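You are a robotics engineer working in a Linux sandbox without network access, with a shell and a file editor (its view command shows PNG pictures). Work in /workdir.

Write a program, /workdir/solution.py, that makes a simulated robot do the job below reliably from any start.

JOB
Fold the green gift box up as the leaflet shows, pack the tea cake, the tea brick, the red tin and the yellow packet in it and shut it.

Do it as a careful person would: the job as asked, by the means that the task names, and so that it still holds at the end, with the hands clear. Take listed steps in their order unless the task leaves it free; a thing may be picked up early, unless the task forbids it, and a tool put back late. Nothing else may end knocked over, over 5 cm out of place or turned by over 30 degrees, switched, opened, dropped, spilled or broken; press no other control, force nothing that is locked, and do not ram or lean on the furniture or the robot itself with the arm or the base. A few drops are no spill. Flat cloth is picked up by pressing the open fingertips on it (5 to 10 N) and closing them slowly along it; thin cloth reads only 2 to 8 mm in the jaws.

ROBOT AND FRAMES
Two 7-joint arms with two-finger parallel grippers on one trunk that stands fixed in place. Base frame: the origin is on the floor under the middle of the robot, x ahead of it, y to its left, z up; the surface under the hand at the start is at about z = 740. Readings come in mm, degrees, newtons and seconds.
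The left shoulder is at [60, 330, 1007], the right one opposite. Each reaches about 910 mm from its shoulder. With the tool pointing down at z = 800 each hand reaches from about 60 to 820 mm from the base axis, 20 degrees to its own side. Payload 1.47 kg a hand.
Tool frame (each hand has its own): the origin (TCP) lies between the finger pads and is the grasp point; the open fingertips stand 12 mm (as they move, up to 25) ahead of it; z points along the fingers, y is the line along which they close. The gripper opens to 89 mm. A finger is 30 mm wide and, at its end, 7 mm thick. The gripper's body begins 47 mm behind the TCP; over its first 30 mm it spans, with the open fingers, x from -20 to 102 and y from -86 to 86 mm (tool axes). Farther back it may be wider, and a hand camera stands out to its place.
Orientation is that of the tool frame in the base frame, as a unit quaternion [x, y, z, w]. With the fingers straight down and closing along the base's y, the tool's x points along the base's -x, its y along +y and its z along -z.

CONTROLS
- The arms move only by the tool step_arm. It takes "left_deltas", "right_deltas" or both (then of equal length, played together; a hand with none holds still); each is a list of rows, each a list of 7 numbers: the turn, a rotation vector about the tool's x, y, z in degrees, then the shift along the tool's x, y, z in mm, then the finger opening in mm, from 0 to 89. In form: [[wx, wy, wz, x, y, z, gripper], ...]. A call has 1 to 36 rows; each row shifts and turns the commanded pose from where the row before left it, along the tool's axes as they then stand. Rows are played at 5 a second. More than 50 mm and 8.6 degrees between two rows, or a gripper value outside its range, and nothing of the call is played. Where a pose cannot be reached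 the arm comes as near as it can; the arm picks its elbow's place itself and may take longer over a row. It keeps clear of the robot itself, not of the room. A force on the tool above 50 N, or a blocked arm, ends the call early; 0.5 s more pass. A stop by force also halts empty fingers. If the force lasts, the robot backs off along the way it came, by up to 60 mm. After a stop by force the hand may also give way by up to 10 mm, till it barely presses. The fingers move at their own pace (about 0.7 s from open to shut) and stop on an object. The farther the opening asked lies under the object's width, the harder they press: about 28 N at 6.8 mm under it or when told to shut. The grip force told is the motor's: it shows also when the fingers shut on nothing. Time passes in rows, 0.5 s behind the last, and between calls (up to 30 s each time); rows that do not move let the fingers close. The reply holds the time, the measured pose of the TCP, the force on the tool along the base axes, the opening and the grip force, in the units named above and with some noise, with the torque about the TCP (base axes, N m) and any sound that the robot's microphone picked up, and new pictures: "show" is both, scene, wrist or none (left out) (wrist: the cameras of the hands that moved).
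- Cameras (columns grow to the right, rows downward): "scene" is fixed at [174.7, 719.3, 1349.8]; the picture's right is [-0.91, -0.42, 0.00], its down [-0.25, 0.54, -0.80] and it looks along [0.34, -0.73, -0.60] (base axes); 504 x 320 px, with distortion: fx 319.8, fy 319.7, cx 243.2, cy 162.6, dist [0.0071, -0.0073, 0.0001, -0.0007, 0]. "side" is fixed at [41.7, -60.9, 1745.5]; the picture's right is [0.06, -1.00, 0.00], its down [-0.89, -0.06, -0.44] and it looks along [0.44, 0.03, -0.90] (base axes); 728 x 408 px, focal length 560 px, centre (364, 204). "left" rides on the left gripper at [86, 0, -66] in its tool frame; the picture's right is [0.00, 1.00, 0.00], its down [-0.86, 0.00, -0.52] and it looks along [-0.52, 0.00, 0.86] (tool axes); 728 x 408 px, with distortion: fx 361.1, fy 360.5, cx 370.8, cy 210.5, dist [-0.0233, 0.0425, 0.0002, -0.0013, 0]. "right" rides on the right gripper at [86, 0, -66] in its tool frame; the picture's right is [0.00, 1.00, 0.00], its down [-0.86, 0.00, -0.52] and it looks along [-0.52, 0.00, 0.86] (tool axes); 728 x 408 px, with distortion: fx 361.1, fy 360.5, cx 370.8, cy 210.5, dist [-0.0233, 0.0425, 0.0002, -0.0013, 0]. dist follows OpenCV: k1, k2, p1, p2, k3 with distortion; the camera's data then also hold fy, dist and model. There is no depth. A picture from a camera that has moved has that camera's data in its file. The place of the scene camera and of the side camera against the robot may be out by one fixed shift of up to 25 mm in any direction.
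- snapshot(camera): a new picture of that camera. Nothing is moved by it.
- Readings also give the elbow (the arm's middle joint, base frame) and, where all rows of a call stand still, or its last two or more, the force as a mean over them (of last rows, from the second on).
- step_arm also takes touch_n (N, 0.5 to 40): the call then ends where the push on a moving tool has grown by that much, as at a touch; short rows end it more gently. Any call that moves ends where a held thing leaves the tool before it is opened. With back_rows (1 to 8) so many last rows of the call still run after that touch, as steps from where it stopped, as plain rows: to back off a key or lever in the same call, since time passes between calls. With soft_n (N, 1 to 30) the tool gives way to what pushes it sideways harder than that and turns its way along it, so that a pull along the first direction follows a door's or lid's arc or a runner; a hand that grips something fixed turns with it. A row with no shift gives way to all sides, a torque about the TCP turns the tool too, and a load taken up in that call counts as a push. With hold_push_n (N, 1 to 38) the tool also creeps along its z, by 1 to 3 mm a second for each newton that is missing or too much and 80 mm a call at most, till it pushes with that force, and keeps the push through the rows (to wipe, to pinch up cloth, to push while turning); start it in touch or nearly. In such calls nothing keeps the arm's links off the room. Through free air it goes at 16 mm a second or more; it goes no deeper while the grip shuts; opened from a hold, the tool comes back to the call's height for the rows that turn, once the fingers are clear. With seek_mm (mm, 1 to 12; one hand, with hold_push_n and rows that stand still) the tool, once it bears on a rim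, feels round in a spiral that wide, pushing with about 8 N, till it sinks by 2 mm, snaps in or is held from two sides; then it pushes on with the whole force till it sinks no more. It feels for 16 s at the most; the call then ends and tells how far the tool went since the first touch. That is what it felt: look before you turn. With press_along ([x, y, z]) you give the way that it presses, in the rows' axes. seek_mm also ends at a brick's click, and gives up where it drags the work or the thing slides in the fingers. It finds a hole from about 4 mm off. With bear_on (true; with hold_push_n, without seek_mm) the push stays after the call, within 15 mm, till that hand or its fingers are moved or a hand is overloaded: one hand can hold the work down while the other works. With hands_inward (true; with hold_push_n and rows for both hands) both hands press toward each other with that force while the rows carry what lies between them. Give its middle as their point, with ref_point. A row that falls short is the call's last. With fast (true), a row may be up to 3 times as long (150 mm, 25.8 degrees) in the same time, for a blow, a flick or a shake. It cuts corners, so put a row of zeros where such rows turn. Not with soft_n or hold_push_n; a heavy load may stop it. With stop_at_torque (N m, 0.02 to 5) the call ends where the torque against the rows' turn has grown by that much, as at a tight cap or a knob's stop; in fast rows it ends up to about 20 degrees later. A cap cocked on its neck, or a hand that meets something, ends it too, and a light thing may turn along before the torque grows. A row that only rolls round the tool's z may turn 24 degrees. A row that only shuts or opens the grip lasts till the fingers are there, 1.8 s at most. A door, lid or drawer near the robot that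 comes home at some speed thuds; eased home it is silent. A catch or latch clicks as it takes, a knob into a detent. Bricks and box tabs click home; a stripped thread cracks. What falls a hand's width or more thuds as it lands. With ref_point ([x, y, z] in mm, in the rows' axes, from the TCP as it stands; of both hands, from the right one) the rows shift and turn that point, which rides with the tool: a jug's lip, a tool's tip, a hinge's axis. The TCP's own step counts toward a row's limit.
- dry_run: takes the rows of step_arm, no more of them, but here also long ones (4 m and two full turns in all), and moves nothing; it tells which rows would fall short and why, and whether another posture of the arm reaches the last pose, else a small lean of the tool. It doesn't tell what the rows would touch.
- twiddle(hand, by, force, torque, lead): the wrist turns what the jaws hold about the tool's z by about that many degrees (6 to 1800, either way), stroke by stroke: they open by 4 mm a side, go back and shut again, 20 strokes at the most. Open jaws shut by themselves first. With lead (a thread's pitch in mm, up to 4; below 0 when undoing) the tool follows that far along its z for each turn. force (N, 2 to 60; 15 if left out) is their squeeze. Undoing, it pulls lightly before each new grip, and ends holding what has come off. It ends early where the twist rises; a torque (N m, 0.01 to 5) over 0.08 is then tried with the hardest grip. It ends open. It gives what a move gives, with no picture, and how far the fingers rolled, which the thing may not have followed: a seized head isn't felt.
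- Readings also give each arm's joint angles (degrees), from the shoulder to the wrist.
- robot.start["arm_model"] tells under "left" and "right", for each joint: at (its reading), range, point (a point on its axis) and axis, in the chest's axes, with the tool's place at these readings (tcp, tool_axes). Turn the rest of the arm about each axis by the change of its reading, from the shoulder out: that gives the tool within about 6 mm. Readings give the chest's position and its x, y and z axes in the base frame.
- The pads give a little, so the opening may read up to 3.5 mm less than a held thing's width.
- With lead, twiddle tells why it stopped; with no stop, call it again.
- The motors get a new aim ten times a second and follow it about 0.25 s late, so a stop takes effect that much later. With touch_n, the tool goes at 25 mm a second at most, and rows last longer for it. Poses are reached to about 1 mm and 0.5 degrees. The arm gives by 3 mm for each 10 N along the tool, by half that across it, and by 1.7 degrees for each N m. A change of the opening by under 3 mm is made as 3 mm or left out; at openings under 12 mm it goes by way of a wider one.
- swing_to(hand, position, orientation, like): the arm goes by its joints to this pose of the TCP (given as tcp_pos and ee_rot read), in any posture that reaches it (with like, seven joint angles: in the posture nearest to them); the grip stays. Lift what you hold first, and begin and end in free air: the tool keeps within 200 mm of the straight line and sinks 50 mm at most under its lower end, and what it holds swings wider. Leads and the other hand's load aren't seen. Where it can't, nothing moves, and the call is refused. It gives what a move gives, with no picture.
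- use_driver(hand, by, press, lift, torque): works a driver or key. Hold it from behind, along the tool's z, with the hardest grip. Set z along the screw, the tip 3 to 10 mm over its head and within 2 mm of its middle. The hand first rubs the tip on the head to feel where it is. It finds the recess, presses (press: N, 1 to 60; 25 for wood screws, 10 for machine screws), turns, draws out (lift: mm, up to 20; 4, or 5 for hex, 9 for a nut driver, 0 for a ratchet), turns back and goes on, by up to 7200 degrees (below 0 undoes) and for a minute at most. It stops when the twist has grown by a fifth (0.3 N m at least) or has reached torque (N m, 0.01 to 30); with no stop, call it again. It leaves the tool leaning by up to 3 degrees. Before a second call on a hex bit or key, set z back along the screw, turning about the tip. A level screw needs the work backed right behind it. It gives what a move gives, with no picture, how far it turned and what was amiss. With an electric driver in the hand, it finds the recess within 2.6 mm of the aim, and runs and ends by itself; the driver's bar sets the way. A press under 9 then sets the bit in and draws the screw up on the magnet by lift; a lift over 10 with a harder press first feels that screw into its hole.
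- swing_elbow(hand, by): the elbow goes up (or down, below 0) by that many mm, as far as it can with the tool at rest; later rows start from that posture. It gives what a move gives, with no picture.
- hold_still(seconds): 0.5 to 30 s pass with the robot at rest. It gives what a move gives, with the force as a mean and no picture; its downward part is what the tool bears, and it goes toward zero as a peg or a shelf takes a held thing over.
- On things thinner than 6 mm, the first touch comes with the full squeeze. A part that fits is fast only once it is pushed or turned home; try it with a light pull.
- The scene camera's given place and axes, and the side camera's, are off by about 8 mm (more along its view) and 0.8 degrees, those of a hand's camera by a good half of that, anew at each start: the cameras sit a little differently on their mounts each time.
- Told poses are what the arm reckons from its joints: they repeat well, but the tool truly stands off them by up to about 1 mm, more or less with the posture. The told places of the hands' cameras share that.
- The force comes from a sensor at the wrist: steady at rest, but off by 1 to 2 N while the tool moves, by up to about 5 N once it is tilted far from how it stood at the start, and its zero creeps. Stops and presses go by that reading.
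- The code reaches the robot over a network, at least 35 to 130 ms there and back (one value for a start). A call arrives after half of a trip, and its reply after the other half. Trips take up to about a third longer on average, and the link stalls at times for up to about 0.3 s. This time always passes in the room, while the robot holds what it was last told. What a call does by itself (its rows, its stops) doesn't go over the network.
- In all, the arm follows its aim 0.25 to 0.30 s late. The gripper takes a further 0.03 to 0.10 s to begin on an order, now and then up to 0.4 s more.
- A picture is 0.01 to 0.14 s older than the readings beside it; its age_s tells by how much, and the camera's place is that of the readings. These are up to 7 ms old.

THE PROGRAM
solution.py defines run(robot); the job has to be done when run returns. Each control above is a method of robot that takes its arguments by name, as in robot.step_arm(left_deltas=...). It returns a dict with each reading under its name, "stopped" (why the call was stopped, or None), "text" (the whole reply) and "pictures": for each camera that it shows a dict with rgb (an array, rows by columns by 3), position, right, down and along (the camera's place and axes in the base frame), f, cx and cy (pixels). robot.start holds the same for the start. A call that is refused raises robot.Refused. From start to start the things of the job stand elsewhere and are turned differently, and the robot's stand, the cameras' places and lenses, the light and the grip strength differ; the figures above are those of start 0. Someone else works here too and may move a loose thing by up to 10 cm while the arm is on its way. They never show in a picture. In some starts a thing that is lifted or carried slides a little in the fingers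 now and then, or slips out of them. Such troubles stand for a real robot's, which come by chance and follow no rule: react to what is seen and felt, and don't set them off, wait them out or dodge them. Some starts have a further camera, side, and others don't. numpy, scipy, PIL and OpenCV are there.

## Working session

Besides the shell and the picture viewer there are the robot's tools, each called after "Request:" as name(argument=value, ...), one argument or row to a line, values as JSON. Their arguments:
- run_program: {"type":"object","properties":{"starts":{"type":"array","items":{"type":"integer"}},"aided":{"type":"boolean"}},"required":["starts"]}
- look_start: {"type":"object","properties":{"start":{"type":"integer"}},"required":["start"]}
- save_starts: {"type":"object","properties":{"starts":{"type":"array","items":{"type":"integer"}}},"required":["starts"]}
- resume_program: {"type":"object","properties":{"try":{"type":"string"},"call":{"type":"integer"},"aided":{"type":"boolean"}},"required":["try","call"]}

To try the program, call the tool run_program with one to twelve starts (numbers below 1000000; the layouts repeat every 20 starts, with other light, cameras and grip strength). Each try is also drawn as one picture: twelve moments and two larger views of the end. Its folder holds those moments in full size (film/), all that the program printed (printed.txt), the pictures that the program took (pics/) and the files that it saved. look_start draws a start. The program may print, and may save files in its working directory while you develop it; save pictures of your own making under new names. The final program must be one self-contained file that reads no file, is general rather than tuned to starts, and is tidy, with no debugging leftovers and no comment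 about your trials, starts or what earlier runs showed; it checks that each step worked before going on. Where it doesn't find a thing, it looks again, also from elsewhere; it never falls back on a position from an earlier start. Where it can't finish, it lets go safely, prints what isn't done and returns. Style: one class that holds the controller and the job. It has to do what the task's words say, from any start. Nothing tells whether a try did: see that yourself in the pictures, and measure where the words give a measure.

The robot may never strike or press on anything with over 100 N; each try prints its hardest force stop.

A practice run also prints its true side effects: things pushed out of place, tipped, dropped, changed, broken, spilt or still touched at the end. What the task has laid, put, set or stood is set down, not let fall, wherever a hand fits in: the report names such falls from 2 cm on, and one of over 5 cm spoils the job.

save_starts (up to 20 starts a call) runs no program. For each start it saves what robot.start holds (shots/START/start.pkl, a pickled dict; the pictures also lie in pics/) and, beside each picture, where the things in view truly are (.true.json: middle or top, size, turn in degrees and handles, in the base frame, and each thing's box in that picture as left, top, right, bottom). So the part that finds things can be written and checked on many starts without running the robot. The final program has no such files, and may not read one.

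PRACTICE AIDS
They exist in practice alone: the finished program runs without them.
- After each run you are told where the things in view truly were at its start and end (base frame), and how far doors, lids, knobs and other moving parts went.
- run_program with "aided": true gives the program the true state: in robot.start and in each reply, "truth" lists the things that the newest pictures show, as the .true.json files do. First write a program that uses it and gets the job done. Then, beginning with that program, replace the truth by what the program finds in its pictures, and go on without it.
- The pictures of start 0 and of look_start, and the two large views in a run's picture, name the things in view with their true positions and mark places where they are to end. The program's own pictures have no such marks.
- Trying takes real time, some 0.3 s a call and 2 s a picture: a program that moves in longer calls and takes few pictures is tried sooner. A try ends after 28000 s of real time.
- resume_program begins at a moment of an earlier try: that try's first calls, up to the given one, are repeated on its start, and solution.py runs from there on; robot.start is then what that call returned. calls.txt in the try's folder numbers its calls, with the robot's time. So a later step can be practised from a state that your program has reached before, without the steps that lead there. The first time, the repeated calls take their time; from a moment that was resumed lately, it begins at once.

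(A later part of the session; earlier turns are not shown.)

Request:
resume_program(
  try="048_start40",
  call=208,
  aided=true,
)

```text
start 40: the program ran to its end; ended at 490 s after 33 calls; force stops 0; side effects: gift box is still touched; gift box right back ear is still touched; picture: runs/052_start40/film.png
truly, at the start (base frame, mm): green gift box middle [443.0, 84.0, 741.0], turned -177.0 degrees; tea cake middle [552.0, 333.0, 750.0], turned -88.0 degrees; green gift box inside top [444.0, 83.0, 743.0], turned -177.0 degrees; tea brick middle [517.0, -395.0, 749.0], turned 95.0 degrees; red tin middle [378.0, 382.0, 750.0], turned 154.0 degrees; yellow packet middle [354.0, -461.0, 750.0], turned 141.0 degrees; green gift box wall top middle [437.0, 216.0, 741.0], turned to -0.0 degrees (shut 90.0, open 0.0); green gift box front wall middle [438.0, 189.0, 741.0], turned to -0.0 degrees (shut 90.0, open 0.0); green gift box left front ear middle [548.0, 197.0, 741.0], turned to -0.0 degrees (shut 90.0, open 0.0); green gift box inner wall middle [436.0, 243.0, 741.0], turned to 0.0 degrees (shut 90.0, open 0.0); green gift box left side middle [554.0, 90.0, 741.0], turned to 0.0 degrees (shut 90.0, open 0.0); green gift box lid flap middle [458.0, -216.0, 741.0], turned to 0.0 degrees (shut 90.0, open 0.0); green gift box lid middle [453.0, -121.0, 741.0], turned to 0.0 degrees (shut 90.0, open 0.0); green gift box right lid wing middle [354.0, -129.0, 741.0], turned to 0.0 degrees (shut 90.0, open 0.0); green gift box right front ear middle [328.0, 186.0, 741.0], turned to -0.0 degrees (shut 90.0, open 0.0); green gift box left lid wing middle [554.0, -119.0, 741.0], turned to 0.0 degrees (shut 90.0, open 0.0)
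truly, at the end (base frame, mm): green gift box middle [445.0, 87.0, 741.0], turned 178.0 degrees; tea cake middle [552.0, 333.0, 750.0], turned -88.0 degrees; green gift box inside top [445.0, 85.0, 743.0], turned 178.0 degrees; red tin middle [378.0, 382.0, 750.0], turned 154.0 degrees; green gift box front wall middle [447.0, 169.0, 765.0], turned to 89.6 degrees (shut 90.0, open 0.0); green gift box inner wall middle [447.0, 162.0, 767.0], turned to 102.4 degrees (shut 90.0, open 0.0); green gift box wall top middle [447.0, 166.0, 789.0], turned to 76.5 degrees (shut 90.0, open 0.0); green gift box left front ear middle [505.0, 164.0, 766.0], turned to 89.6 degrees (shut 90.0, open 0.0); green gift box back wall middle [442.0, -18.0, 741.0], turned to 0.3 degrees (shut 90.0, open 0.0); green gift box right back ear middle [383.0, 12.0, 764.0], turned to 94.1 degrees (shut 90.0, open 0.0); green gift box left back ear middle [503.0, 7.0, 765.0], turned to 90.2 degrees (shut 90.0, open 0.0); green gift box right side middle [359.0, 89.0, 765.0], turned to 91.2 degrees (shut 90.0, open 0.0); green gift box left side middle [532.0, 85.0, 765.0], turned to 88.7 degrees (shut 90.0, open 0.0); green gift box lid middle [440.0, -118.0, 742.0], turned to -0.3 degrees (shut 90.0, open 0.0); green gift box right lid wing middle [339.0, -118.0, 742.0], turned to 0.2 degrees (shut 90.0, open 0.0); green gift box left lid wing middle [539.0, -124.0, 742.0], turned to 0.2 degrees (shut 90.0, open 0.0)
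truly, parts that move: green gift box wall top turns from 90 (shut) to 0 (open) degrees: -0 at the start, -0 to 96.8 on the way, 76.5 at the end; green gift box front wall turns from 90 (shut) to 0 (open) degrees: -0 at the start, -0 to 89.9 on the way, 89.6 at the end; green gift box left front ear turns from 90 (shut) to 0 (open) degrees: -0 at the start, -0 to 105.6 on the way, 89.6 at the end; green gift box inner wall turns from 90 (shut) to 0 (open) degrees: 0 at the start, 0 to 108.4 on the way, 102.4 at the end; green gift box left side turns from 90 (shut) to 0 (open) degrees: 0 at the start, 0 to 90.4 on the way, 88.7 at the end; green gift box lid flap turns from 90 (shut) to 0 (open) degrees: 0 at the start, 0 to 0 on the way, 0 at the end; green gift box lid turns from 90 (shut) to 0 (open) degrees: 0 at the start, -0.4 to 0 on the way, -0.3 at the end; green gift box right lid wing turns from 90 (shut) to 0 (open) degrees: 0 at the start, 0 to 0.2 on the way, 0.2 at the end
CUT [] stopped in row 12 (left hand): the held thing left the tool; the commanded pose is now the measured one
  start l [  0.1 -67.9   9.8] F[ 1.7 -0.2  1.8] g30.4 r [ 2.7 44.3  9.4] F[ 2.3 -7.4 40.2] g32.0 front=89 top=97 inner=53 box 446 87 741 178 0
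  clamp l [ -1.1 -78.3   7.5] F[ 2.1 -1.   8.4] g9.4 front=90 top=72 inner=108 box 446 87 741 178 0
14.4
  held l [ -1.2 -78.2   7.2] F[ 1.9 -0.9  7.8] g9.4 front=90 top=74 inner=106 box 446 87 741 178 0
  [0. 0. 3.] l [ -1.2 -78.2   7.2] F[-1.3  1.2 -1. ] g9.4 front=90 top=74 inner=106 box 446 87 741 178 0
  [0. 0. 2.] l [ -1.1 -78.1   7.2] F[-3.4  2.7 -6.2] g9.4 front=90 top=74 inner=106 box 446 87 741 178 0
  [0. 0. 2.] l [ -0.9 -77.8   8.2] F[-4.1  2.9 -7.8] g9.8 front=90 top=74 inner=106 box 446 86 742 178 0
  [0. 0. 2.] l [ -0.5 -77.7  10.3] F[-5.1  5.1 -9.1] g9.8 front=90 top=74 inner=106 box 446 86 743 178 1
  [-0. -2. -0.] l [ -0.2 -77.8  10.7] F[ -4.2   8.4 -10. ] g10.1 front=90 top=74 inner=106 box 445 87 743 178 1
  [-0. -2. -0.] l [  0.3 -77.9  11. ] F[ -5.3  11.8 -11.1] g10.1 front=90 top=74 inner=106 box 445 87 743 178 1
  [-0. -2. -0.] l [  0.6 -78.2  10.6] F[ -3.8  13.3 -10.6] g10.1 front=90 top=74 inner=106 box 445 87 743 178 1
  [-0. -0. -3.] l [  0.9 -78.7   8.4] F[-3.5 12.8 -8.5] g9.8 front=90 top=74 inner=106 box 445 87 742 178 0
  [-0. -0. -3.] l [  0.8 -78.8   7.5] F[-1.7 11.5 -3.5] g9.8 front=90 top=74 inner=106 box 445 87 741 178 0
  [-0. -0. -3.] l [  0.8 -78.8   7.4] F[2.1 8.7 7.2] g9.8 front=90 top=75 inner=106 box 445 87 741 178 0
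  off l [  0.  -84.7   3. ] F[0.2 0.1 0.1] g29.6 front=90 top=76 inner=102 box 445 87 741 178 0
end t=490 cpu=1
```

```bash
cd /workdir; cat mk.sh; wc -l src/*; cat src/00_head.py src/05_dev.py src/10_const.py src/12_model.py
```

```text
cd /workdir; cat src/[0-9]*.py "$@" > solution.py; python3 -m py_compile solution.py
   60 src/00_head.py
   22 src/05_dev.py
   16 src/10_const.py
  120 src/12_model.py
  340 src/20_arm.py
  153 src/24_vision.py
  141 src/25_see.py
  102 src/28_hold.py
  192 src/30_fold.py
  101 src/40_pack.py
   63 src/50_shut.py
   52 src/60_job.py
   23 src/90_dev.py
 1385 total
"""Folds the green gift box, packs the four teas in it and shuts it.

Box frame: origin on the table under the middle of the box's floor, y toward the lid, z up.
Lengths are in mm, angles in degrees, forces in N.
"""
import re
from collections import namedtuple
from itertools import product

import cv2
import numpy as np
from scipy.spatial.distance import cdist
from scipy.spatial.transform import Rotation

X, Y, Z = np.eye(3)
HANDS = ("left", "right")
OTHER = {"left": "right", "right": "left"}

# A way point: the place of the fingertips' middle, the tool's axes and the opening.
Pose = namedtuple("Pose", "tip axes gap")
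# How an arm can work through way points: the first of them, their widest opening and the joint angles above and at them.
Plan = namedtuple("Plan", "merit hand flipped start gap trail")
# A panel on a level crease: a point on the crease, the way it points while flat, its length and how far to bend it.
Flap = namedtuple("Flap", "name crease out length overfold")


class Failure(Exception):
    """A step that could not be done."""


def sind(angle):
    return np.sin(np.radians(angle))


def cosd(angle):
    return np.cos(np.radians(angle))


def unit(vector):
    return np.asarray(vector, float) / np.linalg.norm(vector)


def turn(axis, angle):
    return Rotation.from_rotvec(unit(axis) * np.radians(angle)).as_matrix()


def wrap(angle, period=360):
    return (angle + period / 2) % period - period / 2


def aim(along, camera_side):
    """Tool axes with the fingers along one direction and the camera toward another."""
    z = unit(along)
    x = unit(camera_side - z * (camera_side @ z))
    return np.column_stack([x, np.cross(z, x), z])


def tip_lead(gap):
    """How far the fingertips stand ahead of the TCP at an opening."""
    return float(np.interp(gap, [0, 15, 30, 50, 70, 89], [24.1, 24.8, 24.6, 22.6, 18.6, 12.2]))
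import pickle, time
ARM={'left': {'at': [39.02, -17.59, -15.07, 122.69, -4.7, 74.37, -154.1], 'range': [[-175.0, 175.0], [-116.0, 118.0], [-175.0, 175.0], [-3.0, 181.0], [-175.0, 175.0], [-95.0, 178.0], [-175.0, 175.0]], 'point': [[60.0, 330.0, 0.0], [60.0, 330.0, 0.0], [-8.8, 385.8, 279.3], [37.3, 365.9, 294.6], [355.6, 218.5, 276.8], [355.6, 218.5, 276.8], [424.0, 185.4, 179.8]], 'axis': [[0.0, 0.0, -1.0], [0.6296, 0.7769, 0.0], [0.2348, -0.1903, -0.9532], [0.4154, 0.9062, -0.0786], [-0.8664, 0.4205, 0.2692], [0.4367, 0.8996, 0.0003], [-0.0003, -0.0002, 1.0]], 'slides': [False, False, False, False, False, False, False], 'tcp': [424.0, 185.4, 30.0], 'tool_axes': [[-1.0, -0.0001, -0.0003], [-0.0001, 1.0, 0.0002], [0.0003, 0.0002, -1.0]]}, 'right': {'at': [85.84, -22.77, -51.11, 115.88, -17.88, 79.39, -139.61], 'range': [[-175.0, 175.0], [-116.0, 118.0], [-175.0, 175.0], [-3.0, 181.0], [-175.0, 175.0], [-95.0, 178.0], [-175.0, 175.0]], 'point': [[60.0, -330.0, 0.0], [60.0, -330.0, 0.0], [51.8, -443.1, 270.2], [94.7, -415.8, 282.9], [376.8, -206.9, 292.5], [376.8, -206.9, 292.5], [434.8, -157.6, 195.5]], 'axis': [[0.0, 0.0, 1.0], [-0.9974, 0.0726, 0.0], [-0.0281, -0.3861, 0.922], [-0.5741, 0.7614, 0.3013], [0.7486, 0.6371, -0.1838], [-0.6482, 0.7615, -0.0005], [0.0006, -0.0002, -1.0]], 'slides': [False, False, False, False, False, False, False], 'tcp': [434.8, -157.7, 45.7], 'tool_axes': [[-1.0, -0.0004, -0.0006], [-0.0004, 1.0, -0.0002], [0.0006, -0.0002, -1.0]]}}
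np.set_printoptions(precision=1,suppress=True,linewidth=200)
def log(*a,**k): print(*a,**k)
DEEP=True; TEAS_LOG=False
SH={'front wall':'front','wall top':'top','inner wall':'inner','back wall':'back','lid':'lid','lid flap':'tuck','right lid wing':'right wing','left lid wing':'left wing',**{n:n for n in ('right front ear','left front ear','right back ear','left back ear','right side','left side')}}
def truth(job,o,setbox=False):
    a={}
    for t in o.get('truth',[]):
        n=t['name'].replace('green gift box ','')
        if n in SH: a[SH[n]]=t['now']
        elif n=='green gift box':
            a['box']=(*t['centre'],t['yaw'],t['tilt'])
            if setbox: job.expect({'x':t['centre'][0],'y':t['centre'][1],'yaw':t['yaw']})
        elif 'centre' in t: job.__dict__.setdefault('tr',{})[n]=t
    job.__dict__.setdefault('ang',{}).update(a); return a
def see(job,msg='',cams=('side',),setbox=False,quiet=False):
    a={}
    for c in cams: a.update(truth(job,job.robot.snapshot(camera=c if c in job.robot.start.get('pictures',{}) else 'scene'),setbox))
    if not quiet: print('SEE',msg,' '.join(f'{k}={v}' for k,v in sorted(a.items()) if k=='box' or abs(v)>.9))
    return a

# Balls that cover a hand, its camera and its wrist: x, y, z in the tool frame and the radius.
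HAND_BALLS = [(0, -22, -78, 35), (0, 22, -78, 35), (0, 0, -115, 44), (-40, 0, -105, 27), (95, 0, -82, 26),
              (62, 0, -118, 16), (0, 0, -155, 44), (0, 0, -195, 48), (0, 0, -245, 54)]
LEAFLET_WIDTH, LEAFLET_HEIGHT, LEAFLET_LEAN = 420.0, 265.0, 28.0

CARD, WALL, LID = 3.0, 50.0, 153.0
# A crease springs back to about three fifths of the angle that it was bent to.
SIDES = [Flap("right side", np.array([86.5, 0, 1.5]), X, 47.5, 158), Flap("left side", np.array([-86.5, 0, 1.5]), -X, 47.5, 158)]
WINGS = [Flap("right wing", np.array([82, 219, 1.5]), X, 39, 140), Flap("left wing", np.array([-82, 219, 1.5]), -X, 39, 140)]
TUCK = Flap("tuck", np.array([0, 281.5, 1.5]), Y, 40, 140)
FRONT = Flap("front", np.array([0, -81.6, 1.5]), -Y, 100, 90)
INNER = Flap("inner", np.array([0, -135, 2]), -Y, 46.5, 180)
EAR_OVERFOLD = 152
# How far each crease has to stay bent for the next steps to work.
LEAST_FOLD = {"right side": 79, "left side": 79, "right back ear": 85, "left back ear": 85, "right front ear": 78, "left front ear": 78,
              "front": 82, "right wing": 73, "left wing": 73, "tuck": 73, "back": 82, "lid": 82}

def mirrored(half):
    """The outline of a panel that is symmetric in x, from its right half."""
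    return half + [(-x, y) for x, y in half[::-1]]


def both_sides(name, parent, outline):
    return {"right " + name: (parent.format("right"), outline),
            "left " + name: (parent.format("left"), [(-x, y) for x, y in outline[::-1]])}


# The flat blank: each panel's parent and outline. Its crease runs from the first corner to the last, the panel to the right.
PANELS = {"floor": (None, mirrored([(86.5, -81.6), (86.5, 81.6)])),
          "front": ("floor", mirrored([(-89, -81.6), (-89, -128.7)])),
          "top": ("front", mirrored([(-85, -128.7), (-84.5, -135.4)])),
          "inner": ("top", mirrored([(-84.5, -135.4), (-81.5, -181.5), (-66, -181.5), (-63, -184.5), (-33, -184.5), (-30, -181.5)])),
          "back": ("floor", mirrored([(87.3, 81.6), (87.3, 128.5)])),
          "lid": ("back", mirrored([(83, 128.5), (83, 281.5)])),
          "tuck": ("lid", mirrored([(78, 281.5), (66, 322)])),
          **both_sides("side", "floor", [(86.5, -78.2), (134.2, -78.2), (134.2, 78.2), (86.5, 78.2)]),
          **both_sides("front ear", "{} side", [(90.5, -78.2), (90.5, -138.8), (122.3, -138.8), (132.4, -119.5), (132.4, -78.2)]),
          **both_sides("back ear", "{} side", [(132.4, 78.2), (132.4, 112.5), (122.5, 132.8), (90.5, 132.8), (90.5, 78.2)]),
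          **both_sides("wing", "lid", [(82, 135.8), (91, 137.5), (105, 149.5), (113.5, 162), (121.5, 178.5), (121.5, 261.2), (82, 276.5)])}
WOOD = np.array([160, 115, 62])  # Pictures are balanced so that the table has this colour.

# A hand camera's picture, free of distortion: its colours, where they are not hidden, and the camera's lens, place and axes.
Sight = namedtuple("Sight", "hand rgb clear lens place axes")
# Where a pattern matches best (base frame), and how well on a scale up to 1.
Match = namedtuple("Match", "score spot heading")


def ramp(value, low, high):
    return np.clip((value - low) / (high - low), 0, 1)


def shares(rgb):
    return np.moveaxis(rgb / (rgb.sum(axis=-1, keepdims=True) + 10), -1, 0)


def greenness(rgb):
    red, green, _ = shares(rgb)
    return ramp(green - red, -0.095, 0.08)


def redness(rgb):
    red, green, blue = shares(rgb)
    return ramp(red - 2 * green + blue, 0, 0.08)


def yellowness(rgb):
    _, green, blue = shares(rgb)
    return ramp(green - blue, 0.18, 0.22) * (1 - greenness(rgb))


def whiteness(rgb):
    return ramp(shares(rgb)[2], 0.22, 0.25) * ramp(greenness(rgb), 0.9, 0.6) * (1 - redness(rgb)) * ramp(rgb[..., 1], 70, 100)


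def woodness(rgb):
    return ramp(np.abs(shares(rgb) - shares(WOOD)[:, None, None]).max(axis=0), 0.055, 0.035)


def ink(rgb):
    """Dark marks on a ground of the table's colour."""
    ground = cv2.morphologyEx(rgb, cv2.MORPH_CLOSE, np.ones((13, 13)))
    return ramp(1 - rgb[..., 0] / (ground[..., 0] + 1), 0.06, 0.35) * cv2.erode(woodness(ground), np.ones((5, 5)))


def spans(x, y, length, width, grown=0.0):
    return (np.abs(x) < length / 2 + grown) & (np.abs(y) < width / 2 + grown)


# Patterns tell, at places in a thing's own frame, where a colour should be and where it should not.

def blank_pattern(x, y):
    inside = spans(x, y + 3, 268, 272) | spans(x, y - 218, 242, 100) | spans(x, y - 50, 166, 466) | spans(x, y - 300, 144, 42)
    return inside, spans(x, y - 68, 268, 506, 25) & ~inside


def leaflet_pattern(x, y):
    """The white margin along the leaflet's foot; x points to its back."""
    inside = spans(x - 10, y, 20, LEAFLET_WIDTH)
    return inside, spans(x + 5, y, 50, LEAFLET_WIDTH + 120) & ~inside


def edge_pattern(x, y):
    """The table's front edge."""
    return spans(x - 12, y, 24, 1000), spans(x + 12, y, 24, 1000)


def rim(beyond):
    return np.abs(beyond + 3.5) < 3.5, np.abs(beyond - 3.5) < 3.5


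def round_rim(diameter):
    return lambda x, y: rim(np.hypot(x, y) - diameter / 2)


def square_rim(length, width):
    return lambda x, y: rim(np.maximum(np.abs(x) - length / 2, np.abs(y) - width / 2))


def brick_pattern(x, y):
    """The brick has the table's colour: what shows there are its emblem, its lettering and its shaded rim."""
    marks = (np.hypot(x / 8, (y - 4) / 4.5) < 1) | spans(x, y + 9.5, 36, 5) | (spans(x, y, 58, 42, 1.5) & ~spans(x, y, 58, 42))
    return marks, spans(x, y, 58, 42) & ~marks


# What shows of a thing: a pattern in a colour at some heights, the turn that leaves it the same and the least score to trust.
Sign = namedtuple("Sign", "colour pattern heights period least")
# A tea: the width that goes between the fingers, the turn that leaves it the same (0: any), its place in the box and its signs.
Tea = namedtuple("Tea", "name width symmetry place signs")
TEAS = [Tea("tea cake", 56, 0, (-36, -31), [Sign(whiteness, round_rim(56), [15], 1, 0.55)]),
        Tea("tea brick", 42, 180, (38, -30), [Sign(woodness, square_rim(58, 42), [22], 180, 0.6), Sign(ink, brick_pattern, [19], 360, 0.22)]),
        Tea("red tin", 53, 0, (-36, 37), [Sign(redness, round_rim(53), [CARD, 21], 1, 0.38)]),
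        Tea("yellow packet", 50, 90, (37, 38.5), [Sign(yellowness, square_rim(50, 50), [CARD, 21], 90, 0.38)])]

OVERVIEWS = [(420, 270), (600, 380), (330, 440)]
PLACE_DOUBT = {"x": 100, "y": 100, "yaw": 20}
MOUNT_DOUBT = dict(enumerate([5, 5, 7, 0.5, 0.5, 0.5]))
```

```bash
cd /workdir; cat src/20_arm.py src/28_hold.py
```

```text
class GiftBoxJob:
    """The controller of both arms and the job."""

    def __init__(self, robot):
        self.robot = robot
        self.state = robot.start
        self.table = 740.0
        self.origin, self.yaw = np.zeros(2), 0.0
        self.folds = {name: 0.0 for name in PANELS if name != "floor"}
        self.leaflet, self.table_edge = None, 0.0
        self.teas, self.set_down, self.sights = {}, {}, []
        self.tints, self.mounts = {}, {hand: np.zeros(6) for hand in HANDS}
        self.chain = {hand: self.read_chain(hand) for hand in HANDS}
        self.gap = {hand: float(np.clip(self.state[hand + "_gripper_width"], 0, 89)) for hand in HANDS}
        self.aimed = {hand: self.measured(hand) for hand in HANDS}
        self.flipped = {hand: False for hand in HANDS}
        self.zero = {hand: np.zeros(3) for hand in HANDS}
        self.corners = np.zeros((1, 3))

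    # ---- readings and frames

    def measured(self, hand):
        return (np.array(self.state[hand + "_tcp_pos"], float),
                Rotation.from_quat(self.state[hand + "_ee_rot"]).as_matrix())

    def joints(self, hand):
        return np.array(self.state[hand + "_joint angles"], float)

    def width(self, hand):
        return self.state[hand + "_gripper_width"]

    def force(self, hand):
        """The force on the tool along the box's axes."""
        return turn(Z, -self.yaw) @ (np.array(self.state[hand + "_ft_force"]) - self.zero[hand])

    def to_base(self, points):
        return np.asarray(points, float) @ turn(Z, self.yaw).T + [*self.origin, self.table]

    def to_box(self, points):
        return (np.asarray(points, float) - [*self.origin, self.table]) @ turn(Z, self.yaw)

    def tcp_of(self, pose, flipped):
        axes = turn(Z, self.yaw) @ pose.axes * ([-1, -1, 1] if flipped else 1)
        return self.to_base(pose.tip) - axes[:, 2] * tip_lead(pose.gap), axes, pose.gap

    def pose(self, hand, aimed=True):
        """The commanded or the measured pose of a hand in the box frame."""
        tcp, axes = self.aimed[hand] if aimed else self.measured(hand)
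        tip = self.to_box(tcp + axes[:, 2] * tip_lead(self.gap[hand]))
        return Pose(tip, turn(Z, -self.yaw) @ axes * ([-1, -1, 1] if self.flipped[hand] else 1), self.gap[hand])

    # ---- arm model

    def read_chain(self, hand):
        model = self.state["arm_model"][hand] if "arm_model" in self.state else ARM[hand]
        chest, place = np.array(self.state["chest axes"]).T, np.array(self.state["chest position"])
        axes = np.array([unit(chest @ axis) for axis in model["axis"]])
        return {"at": np.array(model["at"]), "range": np.array(model["range"]), "axes": axes,
                "cross": np.array([np.cross(np.eye(3), axis) for axis in axes]),
                "points": np.array(model["point"]) @ chest.T + place,
                "tcp": chest @ model["tcp"] + place, "tool": chest @ np.array(model["tool_axes"]).T}

    def forward(self, hand, joints):
        """For rows of joint angles: the TCP, the tool's axes and each joint's point and axis."""
        chain, count = self.chain[hand], len(joints)
        turned, shift = np.tile(np.eye(3), (count, 1, 1)), np.zeros((count, 3))
        angles = np.radians(joints - chain["at"])[:, :, None, None]
        steps = np.eye(3) + np.sin(angles) * chain["cross"] + (1 - np.cos(angles)) * (chain["cross"] @ chain["cross"])
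        points, axes = np.empty((count, 7, 3)), np.empty((count, 7, 3))
        for i in range(7):
            points[:, i], axes[:, i] = turned @ chain["points"][i] + shift, turned @ chain["axes"][i]
            turned = turned @ steps[:, i]
            shift = points[:, i] - turned @ chain["points"][i]
        return turned @ chain["tcp"] + shift, turned @ chain["tool"], points, axes

    def solve(self, hand, joints, tcp, axes, rounds=3):
        """Moves rows of joint angles the shortest way to a pose, as the robot does; also gives what is left over."""
        for _ in range(rounds):
            at, tool, points, hinges = self.forward(hand, joints)
            error = np.hstack([(tcp - at) / 300, Rotation.from_matrix(axes @ tool.transpose(0, 2, 1)).as_rotvec()])
            jacobian = np.concatenate([np.cross(hinges, at[:, None] - points) / 300, hinges], axis=2)
            step = jacobian @ np.linalg.solve(jacobian.transpose(0, 2, 1) @ jacobian + 1e-4 * np.eye(6), error[..., None])
            step = np.degrees(step[..., 0])
            joints = joints + step / np.maximum(1, np.abs(step).max(axis=1, keepdims=True) / 20)
        return joints, 300 * np.abs(error).max(axis=1)

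    def follow(self, hand, joints, track):
        """The joint angles along a track (steps, candidates, 7) and each candidate's room to its limits in degrees."""
        trail, room = [joints], np.full(len(joints), 90.0)
        low, high = self.chain[hand]["range"].T
        for tcp, axes, _ in track:
            joints, miss = self.solve(hand, joints, tcp, axes)
            room = np.min([room, (joints - low).min(axis=1), (high - joints).min(axis=1), joints[:, 3] - 25,
                           45 - np.abs(joints - trail[-1]).max(axis=1), np.where(miss < 3, 90, -miss)], axis=0)
            trail.append(joints)
        return np.array(trail[1:]), room

    def give(self, hand, force):
        """How far beyond a thing the hand has to aim to push it with this force (box frame)."""
        tcp, _, points, hinges = self.forward(hand, self.joints(hand)[None])
        levers = np.cross(hinges[0, :4], tcp[0] - points[0, :4]) @ turn(Z, self.yaw)
        return (0.21 * np.eye(3) + 1.08e-6 * levers.T @ levers) @ force

    def spheres(self, hand, joints, gap):
        """Balls that cover the hand and the arm, for rows of joint angles: their middles and radii."""
        tcp, tool, points, _ = self.forward(hand, joints)
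        balls = np.array(HAND_BALLS + [ball for side in (-1, 1) for ball in (
            (0, side * (gap / 2 + 3), 5, 17), (0, side * (gap / 2 + 8), -22, 18), (0, side * (40 + gap / 3), -46 - gap / 5, 17))])
        on_hand = tcp[:, None] + balls[:, :3] @ tool.transpose(0, 2, 1)
        share = np.linspace(0, 1, 7)[:, None]
        forearm = points[:, None, 5] + share * (points[:, None, 3] - points[:, None, 5])
        upper = points[:, None, 3] + share[1:6] * (points[:, None, 1] - points[:, None, 3])
        return np.concatenate([on_hand, forearm, upper], axis=1), np.r_[balls[:, 3], 56, 60, [66] * 10]

    def clearance(self, hand, joints, gap):
        """For rows of joint angles: the least distance to the leaflet, and of the hand's body to the table, the box and the teas."""
        middles, radii = self.spheres(hand, joints, gap)
        body, bulk = middles[:, radii > 20], radii[radii > 20] - 10
        things = np.vstack([self.to_base(self.corners), *([*seen.spot, self.table + 28] for seen in self.teas.values())])
        return min((self.from_leaflet(middles) - radii).min(), (body[..., 2] - self.table - bulk).min(),
                   (np.linalg.norm(body[:, :8, None] - things, axis=3) - bulk[:8, None]).min())

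    def apart(self, hand, joints, gap, other_joints=None, other_gap=None):
        """The least distance between the arms over rows of joint angles; the other arm stays put if none are given."""
        other = OTHER[hand]
        if other_joints is None:
            other_joints, other_gap = self.joints(other)[None], self.gap[other]
        (ours, radii), (theirs, their_radii) = self.spheres(hand, joints, gap), self.spheres(other, other_joints, other_gap)
        return (np.linalg.norm(ours[:, :, None] - theirs[:, None], axis=3) - radii[:, None] - their_radii).min()

    def from_leaflet(self, points):
        """Distance of points (base frame) from the leaflet and its stand."""
        if self.leaflet is None:
            return np.full(points.shape[:-1], 1e3)
        local = (points - [*self.leaflet.spot, self.table]) @ turn(Z, self.leaflet.heading)
        outside = np.stack([local[..., 2] * sind(LEAFLET_LEAN) - local[..., 0] * cosd(LEAFLET_LEAN),
                            np.abs(local[..., 1]) - LEAFLET_WIDTH / 2, local[..., 2] - LEAFLET_HEIGHT], axis=-1)
        return np.linalg.norm(np.maximum(outside, 0), axis=-1) + np.minimum(outside.max(axis=-1), 0)

    # ---- motion

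    @staticmethod
    def row_count(start, goal, step, swing):
        angle = np.degrees(Rotation.from_matrix(start[1].T @ goal[1]).magnitude())
        return int(max(np.linalg.norm(goal[0] - start[0]) / step, angle / swing)) + 1

    @staticmethod
    def between(start, goal, count):
        spin = Rotation.from_matrix(start[1].T @ goal[1]).as_rotvec()
        return [(start[0] + share * (goal[0] - start[0]), start[1] @ Rotation.from_rotvec(share * spin).as_matrix(), goal[2])
                for share in np.arange(1, count + 1) / count]

    def track(self, start, goals, step=45.0, swing=8.0):
        """Cuts straight moves between TCP poses into rows of at most so many mm and degrees."""
        return [row for a, b in zip([start, *goals], goals) for row in self.between(a, b, self.row_count(a, b, step, swing))]

    def present(self, hand):
        return (*self.aimed[hand], self.gap[hand])

    def play(self, tracks, carrying=False, **options):
        """Plays equally long tracks of TCP poses for one hand or both; tells whether they ran to their end."""
        first, slips = 0, 0
        while first < max(map(len, tracks.values())):
            deltas = {}
            for hand, track in tracks.items():
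                rows = deltas[hand + "_deltas"] = []
                for goal in track[first:first + 36]:
                    last = self.aimed[hand]
                    spin = Rotation.from_matrix(last[1].T @ goal[1]).as_rotvec(degrees=True)
                    shift = last[1].T @ (goal[0] - last[0])
                    spin, shift = spin / max(1, np.linalg.norm(spin) / 8.5), shift / max(1, np.linalg.norm(shift) / 49)
                    self.aimed[hand] = last[0] + last[1] @ shift, last[1] @ Rotation.from_rotvec(spin, degrees=True).as_matrix()
                    self.gap[hand] = float(np.clip(goal[2], 0, 89))
                    rows.append([*map(float, spin), *map(float, shift), self.gap[hand]])
            self.state = self.robot.step_arm(**deltas, **options)
            stop = self.state["stopped"] or ""
            if not stop and "out of reach" not in self.state["text"]:
                first += 36
                continue
            pushes = {hand: [self.present(hand)] * 2 for hand in HANDS
                      if hand not in tracks and np.linalg.norm(self.aimed[hand][0] - self.measured(hand)[0]) > 3}
            self.aimed.update({hand: self.measured(hand) for hand in (HANDS if stop else tracks)})
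            if "touch_n" not in options: log("CUT", [l[-110:] for l in self.state["text"].split("\n") if "out of reach" in l], self.state["stopped"]) #D
            # Card that a finger merely lets go of counts as a lost thing too, which is no reason to stop.
            row = re.search(r"row (\d+)", stop)
            if carrying or "left the tool" not in stop or slips > 5:
                return False
            # A stop ends the other hand's push, too.
            if pushes:
                self.play(pushes, carrying=True)
            first, slips = first + (max(int(row[1]) - 1, 0) if row else len(rows) - 1), slips + 1
        return True

    def move_both(self, ways, step=45.0, swing=8.0, **options):
        """Moves hands together through their way points in the box frame; tells whether they got to the last."""
        goals = {hand: [self.present(hand)] + [self.tcp_of(pose, self.flipped[hand]) for pose in way] for hand, way in ways.items()}
        counts = np.max([[self.row_count(a, b, step, swing) for a, b in zip(poses, poses[1:])] for poses in goals.values()], axis=0)
        return self.play({hand: [row for a, b, count in zip(poses, poses[1:], counts) for row in self.between(a, b, count)]
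                          for hand, poses in goals.items()}, **options)

    def move(self, hand, way, **options):
        return self.move_both({hand: way}, **options)

    def shift(self, hand, by, gap=None, **options):
        now = self.pose(hand)
        return self.move(hand, [Pose(now.tip + by, now.axes, now.gap if gap is None else gap)], **options)

    def rest(self, hand, rows=2):
        self.move(hand, [self.pose(hand)] * rows)

    # ---- getting from place to place

    def headroom(self):
        """The height at which the TCP passes over everything but the leaflet."""
        return self.table + max(150, self.corners[:, 2].max() + 60)

    def raised(self, pose):
        return (np.array([*pose[0][:2], max(pose[0][2], self.headroom())]), *pose[1:])

    def postures(self, hand, tcp, axes):
        """Joint angles that reach a pose, with the elbow from upright to well out."""
        reach = tcp - self.chain[hand]["points"][0]
        bearing = np.degrees(np.arctan2(reach[1], reach[0])) * (1 if hand == "right" else -1)
        seeds = np.array([[bearing + out, lift, -out, 120, wrist, 60, 0]
                          for out, lift, wrist in ((0, 5, 0), (65, -20, -20), (75, -50, -50))], float)
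        _, tool, _, hinges = self.forward(hand, seeds)
        seeds[:, 6] = np.degrees(np.arctan2((np.cross(tool[:, :, 0], axes[:, 0]) * hinges[:, 6]).sum(axis=1), tool[:, :, 0] @ axes[:, 0]))
        joints, miss = self.solve(hand, seeds, tcp, axes, 20)
        joints[:, 6] = wrap(joints[:, 6])
        return joints[miss < 3]

    def plans(self, hand, way, flips=(False, True)):
        """The postures in which an arm can work through way points, best first."""
        found, gap = [], max(pose.gap for pose in way)
        for flipped in flips:
            goals = [self.tcp_of(pose, flipped) for pose in way]
            goals.insert(0, self.raised(goals[0]))
            seeds = self.postures(hand, *goals[0][:2])
            if len(seeds):
                trails, room = self.follow(hand, seeds, self.track(goals[0], goals))
                marks = np.cumsum([self.row_count(a, b, 45, 8) for a, b in zip([goals[0], *goals], goals)]) - 1
                for i, joints in enumerate(seeds):
                    merit = min(room[i], self.clearance(hand, trails[:, i], gap), 25) - np.abs(joints - self.joints(hand)).max() / 80
                    found.append(Plan(merit, hand, flipped, way[0], gap, trails[marks, i]))
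        return sorted(found, key=lambda plan: -plan.merit)

    def best_plan(self, ways, hands=HANDS, flips=(False, True)):
        """The best plan for any of these hands and ways, and its way; each way comes with a handicap, the least first."""
        found = []
        for handicap, way in ways:
            if any(entry[0] > 24 - handicap for entry in found):
                break
            found += [(plan.merit - handicap, plan, way) for hand in hands for plan in self.plans(hand, way, flips)[:1]]
        merit, plan, way = max(found, key=lambda entry: entry[0], default=(0, None, None))
        if plan is None or plan.merit < -6:
            raise Failure("no arm reaches the place for the next step")
        log("plan", plan.hand, "%.0f" % plan.merit, plan.flipped, round(plan.merit - merit)) if merit < 18 else 0 #D
        return plan, way

    def best_pair(self, choices):
        """The best plans for both hands to work together, and their ways.

        A choice holds ways for one hand and ways for the other, each under a label; earlier ones are preferred.
        """
        found = []
        for (rank, (first_ways, second_ways)), hand in product(enumerate(choices), HANDS):
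            if any(entry[0] > 22 - 3 * rank for entry in found):
                break
            firsts, seconds = ([(plan, index, label) for index, (label, way) in enumerate(ways) for plan in self.plans(arm, way)[:4]
                                if plan.merit > -10] for arm, ways in ((hand, first_ways), (OTHER[hand], second_ways)))
            for (first, i, first_label), (second, j, second_label) in product(firsts, seconds):
                trail = first.trail if len(first.trail) == len(second.trail) else first.trail[-1:]
                apart = self.apart(hand, trail, first.gap, second.trail, second.gap)
                merit = min(first.merit, second.merit, apart - 5) + (first.merit + second.merit + min(apart, 80)) / 20
                found.append((merit - i - j - 3 * rank, (first, second), (first_label, second_label), (round(apart), rank, i, j)))
        merit, plans, labels, info = max(found, key=lambda entry: entry[0], default=(-99, None, None, 0))
        log("pair %.0f" % merit, plans and (plans[0].hand, round(plans[0].merit), round(plans[1].merit), *info)) #D
        if merit < -12:
            raise Failure("the arms don't reach the places for the next step together")
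        return plans, labels

    @staticmethod
    def resting(roll, outward=0):
        """Joint angles that hold a hand high up at its own side."""
        return np.array([-10 - outward, -20, 0, 130, 0, 70, roll], float)

    def room_along(self, hand, stops, gap):
        """The least distance to anything while an arm swings through these postures."""
        trail = np.vstack([np.linspace(a, b, 14) for a, b in zip([self.joints(hand), *stops], stops)])[2:-1]
        middles, radii = self.spheres(hand, trail, gap)
        above = (middles[:, :, 2] - radii).min() - (self.headroom() - 85)
        return min(self.clearance(hand, trail, gap), self.apart(hand, trail, gap) - 10, above)

    def rise(self, hand):
        if self.aimed[hand][0][2] < self.headroom() - 5:
            self.play({hand: self.track(self.present(hand), [self.raised(self.present(hand))])})

    def travel(self, plan, alone=True):
        """Goes over the top to where a plan begins; a hand that works alone sends the other out of its way."""
        hand, goal = plan.hand, plan.trail[0]
        self.rise(hand)
        direct = np.vstack([np.linspace(self.joints(hand), goal, 10)[3:], plan.trail])
        if alone and self.apart(hand, direct, max(plan.gap, self.gap[hand])) < 30:
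            self.park(OTHER[hand], plan)
        before, after = self.resting(self.joints(hand)[6]), self.resting(goal[6])
        higher = [self.solve(hand, joints[None], at[0] + 110 * Z, axes[0], 8)[0][0] for joints in (self.joints(hand), goal)
                  for at, axes, _, _ in [self.forward(hand, joints[None])]]
        routes = [[], higher[1:], higher, [before], [after], [before, after], [after, higher[1]], [higher[0], before, after, higher[1]]]
        for stop in max(routes, key=lambda stops: min(self.room_along(hand, stops + [goal], self.gap[hand]), 25) - 2 * len(stops)):
            self.swing(hand, stop)
        self.swing(hand, goal, self.raised(self.tcp_of(plan.start, plan.flipped)))
        self.flipped[hand] = plan.flipped
        if not self.move(hand, [plan.start] * 4):
            raise Failure(f"the {hand} hand was stopped on its way")
        log("arrived", hand, self.measured(hand)[0] - self.aimed[hand][0]) if np.linalg.norm(self.measured(hand)[0] - self.aimed[hand][0]) > 1.5 else 0 #D
        log("posture", hand, self.joints(hand) - plan.trail[1]) if np.abs(self.joints(hand) - plan.trail[1]).max() > 10 else 0 #D
        self.zero[hand], self.aimed[hand] = np.array(self.state[hand + "_ft_force"]), self.measured(hand)
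        return hand

    def swing(self, hand, joints, target=None):
        """Takes an arm by its joints to a posture; if that is refused, the hand goes there in a straight line."""
        tcp, axes = target[:2] if target else (part[0] for part in self.forward(hand, joints[None])[:2])
        if np.abs(joints - self.joints(hand)).max() < 3:
            return
        try:
            self.state = self.robot.swing_to(hand=hand, position=tcp.tolist(), like=joints.tolist(),
                                             orientation=Rotation.from_matrix(axes).as_quat().tolist())
        except self.robot.Refused as refusal:
            log("swing refused", str(refusal)[:150]) #D
            self.play({hand: self.track(self.present(hand), [(tcp, axes, self.gap[hand])])})
        self.aimed[hand] = self.measured(hand)

    def park(self, hand, plan=None):
        """Takes a hand out of the way to its own side, farther out if the other hand's plan needs it."""
        self.rise(hand)
        for outward in (0, 20, 40):
            joints = self.resting(self.joints(hand)[6], outward)
            if plan is None or self.apart(hand, joints[None], self.gap[hand], plan.trail, plan.gap) > 40:
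                break
        self.swing(hand, joints)

    # ---- holding and sliding the box

    @staticmethod
    def pressing(spot, away, lean, lift=0.0, gap=60):
        """Open fingertips on the card at a spot, or so high over it, with the hand leaning one way."""
        return Pose(spot + (15 * sind(lean) + lift) * Z, aim(-cosd(lean) * Z - sind(lean) * away, away), gap)

    def press(self, hand, down, force):
        """Sets a hovering hand on the card and pushes with a force (box frame)."""
        self.move(hand, [down._replace(tip=down.tip + 8 * Z)], step=25)
        self.move(hand, [down._replace(tip=down.tip + lift) for lift in (3 * Z, self.give(hand, force))], step=4)
        self.rep('press', [hand], []) #D
        if self.state["stopped"] or self.force(hand)[2] < -0.4 * force[2]:
            raise Failure("the box is not under the hand as it should be")

    def hold_down(self, choices, force, gap=60):
        """One hand presses the card to the table while the other goes to its work; gives that hand and its way's label.

        A choice holds a spot to press on, the way that the hand may lean and the other hand's ways.
        """
        (holder, worker), (down, label) = self.best_pair([
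            ([(self.pressing(spot, away, lean, 0, gap), [self.pressing(spot, away, lean, lift, gap) for lift in (70, 0)])
              for lean in (15, 30, 0)], ways) for spot, away, ways in choices])
        self.confirm(self.travel(holder))
        self.press(holder.hand, down, force)
        self.confirm(self.travel(worker, alone=False))
        return worker.hand, label

    def let_go(self, hand):
        now = self.pose(hand, aimed=False)
        self.move(hand, [now, Pose(now.tip + 70 * Z, now.axes, min(now.gap + 4, 89))], step=25)

    def slid(self, points, slide, share=1.0):
        """Where points of the box come to (base frame) when it is slid by x and y and turned about its middle."""
        middle = self.to_base([0, 68, 0])
        return (self.to_base(points) - middle) @ turn(Z, share * slide[2]).T + middle + share * np.array([*slide[:2], 0])

    def best_slide(self):
        """The least slide that brings every flap within easy reach and clear of the leaflet, with the box on the table."""
        edges = np.array([flap.crease + flap.length * flap.out for flap in (*SIDES, *WINGS, TUCK, INNER)]
                         + [(x, y, 0) for x in (-125, 125) for y in (-115, 115)])
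        body = np.array([(x, y, 0) for x in (-85, 85) for y in (-85, 240)])
        shoulders = np.array([self.chain[hand]["points"][0, :2] for hand in HANDS])

        def cost(slide):
            points = self.slid(edges, slide)
            reach = np.linalg.norm(points[:, None, :2] - shoulders, axis=2).min(axis=1)
            faults = [reach.max() - 665, 300 - reach.min(), 235 - points[:, 0].min(), 55 - self.from_leaflet(points).min(),
                      3 * (abs(wrap(self.yaw + slide[2], 180)) - 28), 2 * (self.table_edge + 15 - self.slid(body, slide)[:, 0].min())]
            return 10 * np.maximum(faults, 0).sum() + np.hypot(*slide[:2]) + 4 * abs(slide[2]) + 120 * any(slide)

        return min(product(range(-210, 100, 15), range(-60, 61, 30), range(-30, 31, 5)), key=cost)

    def slide_box(self, slide):
        """Slides the blank under both hands."""
        toward = turn(Z, -self.yaw) @ -X

        def way(y, lean):
            down = self.pressing(np.array([0, y, CARD]) + 25 * toward, toward, lean)
            return [down._replace(tip=down.tip + 70 * Z)] + [
                Pose(self.to_box(self.slid(down.tip, slide, share)), turn(Z, share * slide[2]) @ down.axes, down.gap) for share in np.linspace(0, 1, 5)]

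        plans, ways = self.best_pair([[[(way(y, lean),) * 2 for lean in (0, 12, 24)] for y in (-20, 205)]])
        for plan, way in zip(plans, ways):
            self.confirm(self.travel(plan, alone=plan is plans[0]))
            self.press(plan.hand, way[1], -12 * Z)
        self.move_both({plan.hand: [pose._replace(tip=pose.tip + self.give(plan.hand, -12 * Z)) for pose in way[2:]]
                        for plan, way in zip(plans, ways)}, step=8, swing=2)
        self.rep('slid', HANDS, []) #D
        for hand in HANDS:
            self.let_go(hand)
        origin = self.slid(np.zeros(3), slide)
        self.expect({"x": origin[0], "y": origin[1], "yaw": self.yaw + slide[2]})

    def leeway(self, spots, slide):
        """How far teas at these spots would be out of the way of the sliding blank, and of the fingers at its flaps."""
        swept = np.vstack([self.slid(self.corners, slide, share) for share in np.linspace(0, 1, 8)])
        fingers = self.slid(np.array([flap.crease + (flap.length + 14) * flap.out + along * np.cross(flap.out, Z)
                                      for flap in (*SIDES, *WINGS, TUCK, INNER) for along in (-25, 0, 25)]), slide)
        return np.minimum(cdist(spots, swept[:, :2]).min(axis=1) - 42, cdist(spots, fingers[:, :2]).min(axis=1) - 52)

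    def in_the_way(self, slide):
        return [tea for tea in TEAS if tea.name in self.teas and self.leeway([self.teas[tea.name].spot], slide)[0] < 0]

    def has_room(self):
        slide = self.best_slide()
        return not any(slide) and not self.in_the_way(slide)

    def make_room(self):
        """Sets teas aside that lie in the way, and slides the blank to where it can be folded."""
        slide = self.best_slide()
        log("slide", slide) #D
        for tea in self.in_the_way(slide):
            spots = self.teas[tea.name].spot + np.array(list(product(range(-200, 201, 10), repeat=2)))
            others = [seen.spot for name, seen in self.teas.items() if name != tea.name] + [self.box_middle()]
            spare = np.min([self.leeway(spots, slide) - 34, cdist(spots, others).min(axis=1) - 105, spots[:, 0] - self.table_edge - 70,
                            560 - np.abs(spots[:, 1]), self.from_leaflet(np.c_[spots, np.full(len(spots), self.table)]) - 110], axis=0)
            aside = spots[np.argmin(cdist(spots, [self.teas[tea.name].spot])[:, 0] - 10 * np.minimum(spare, 0))]
            self.carry(tea, self.to_box([*aside, self.table]), self.corners[:, 2].max() + 25, [None])
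        if any(slide):
            self.slide_box(slide)
```

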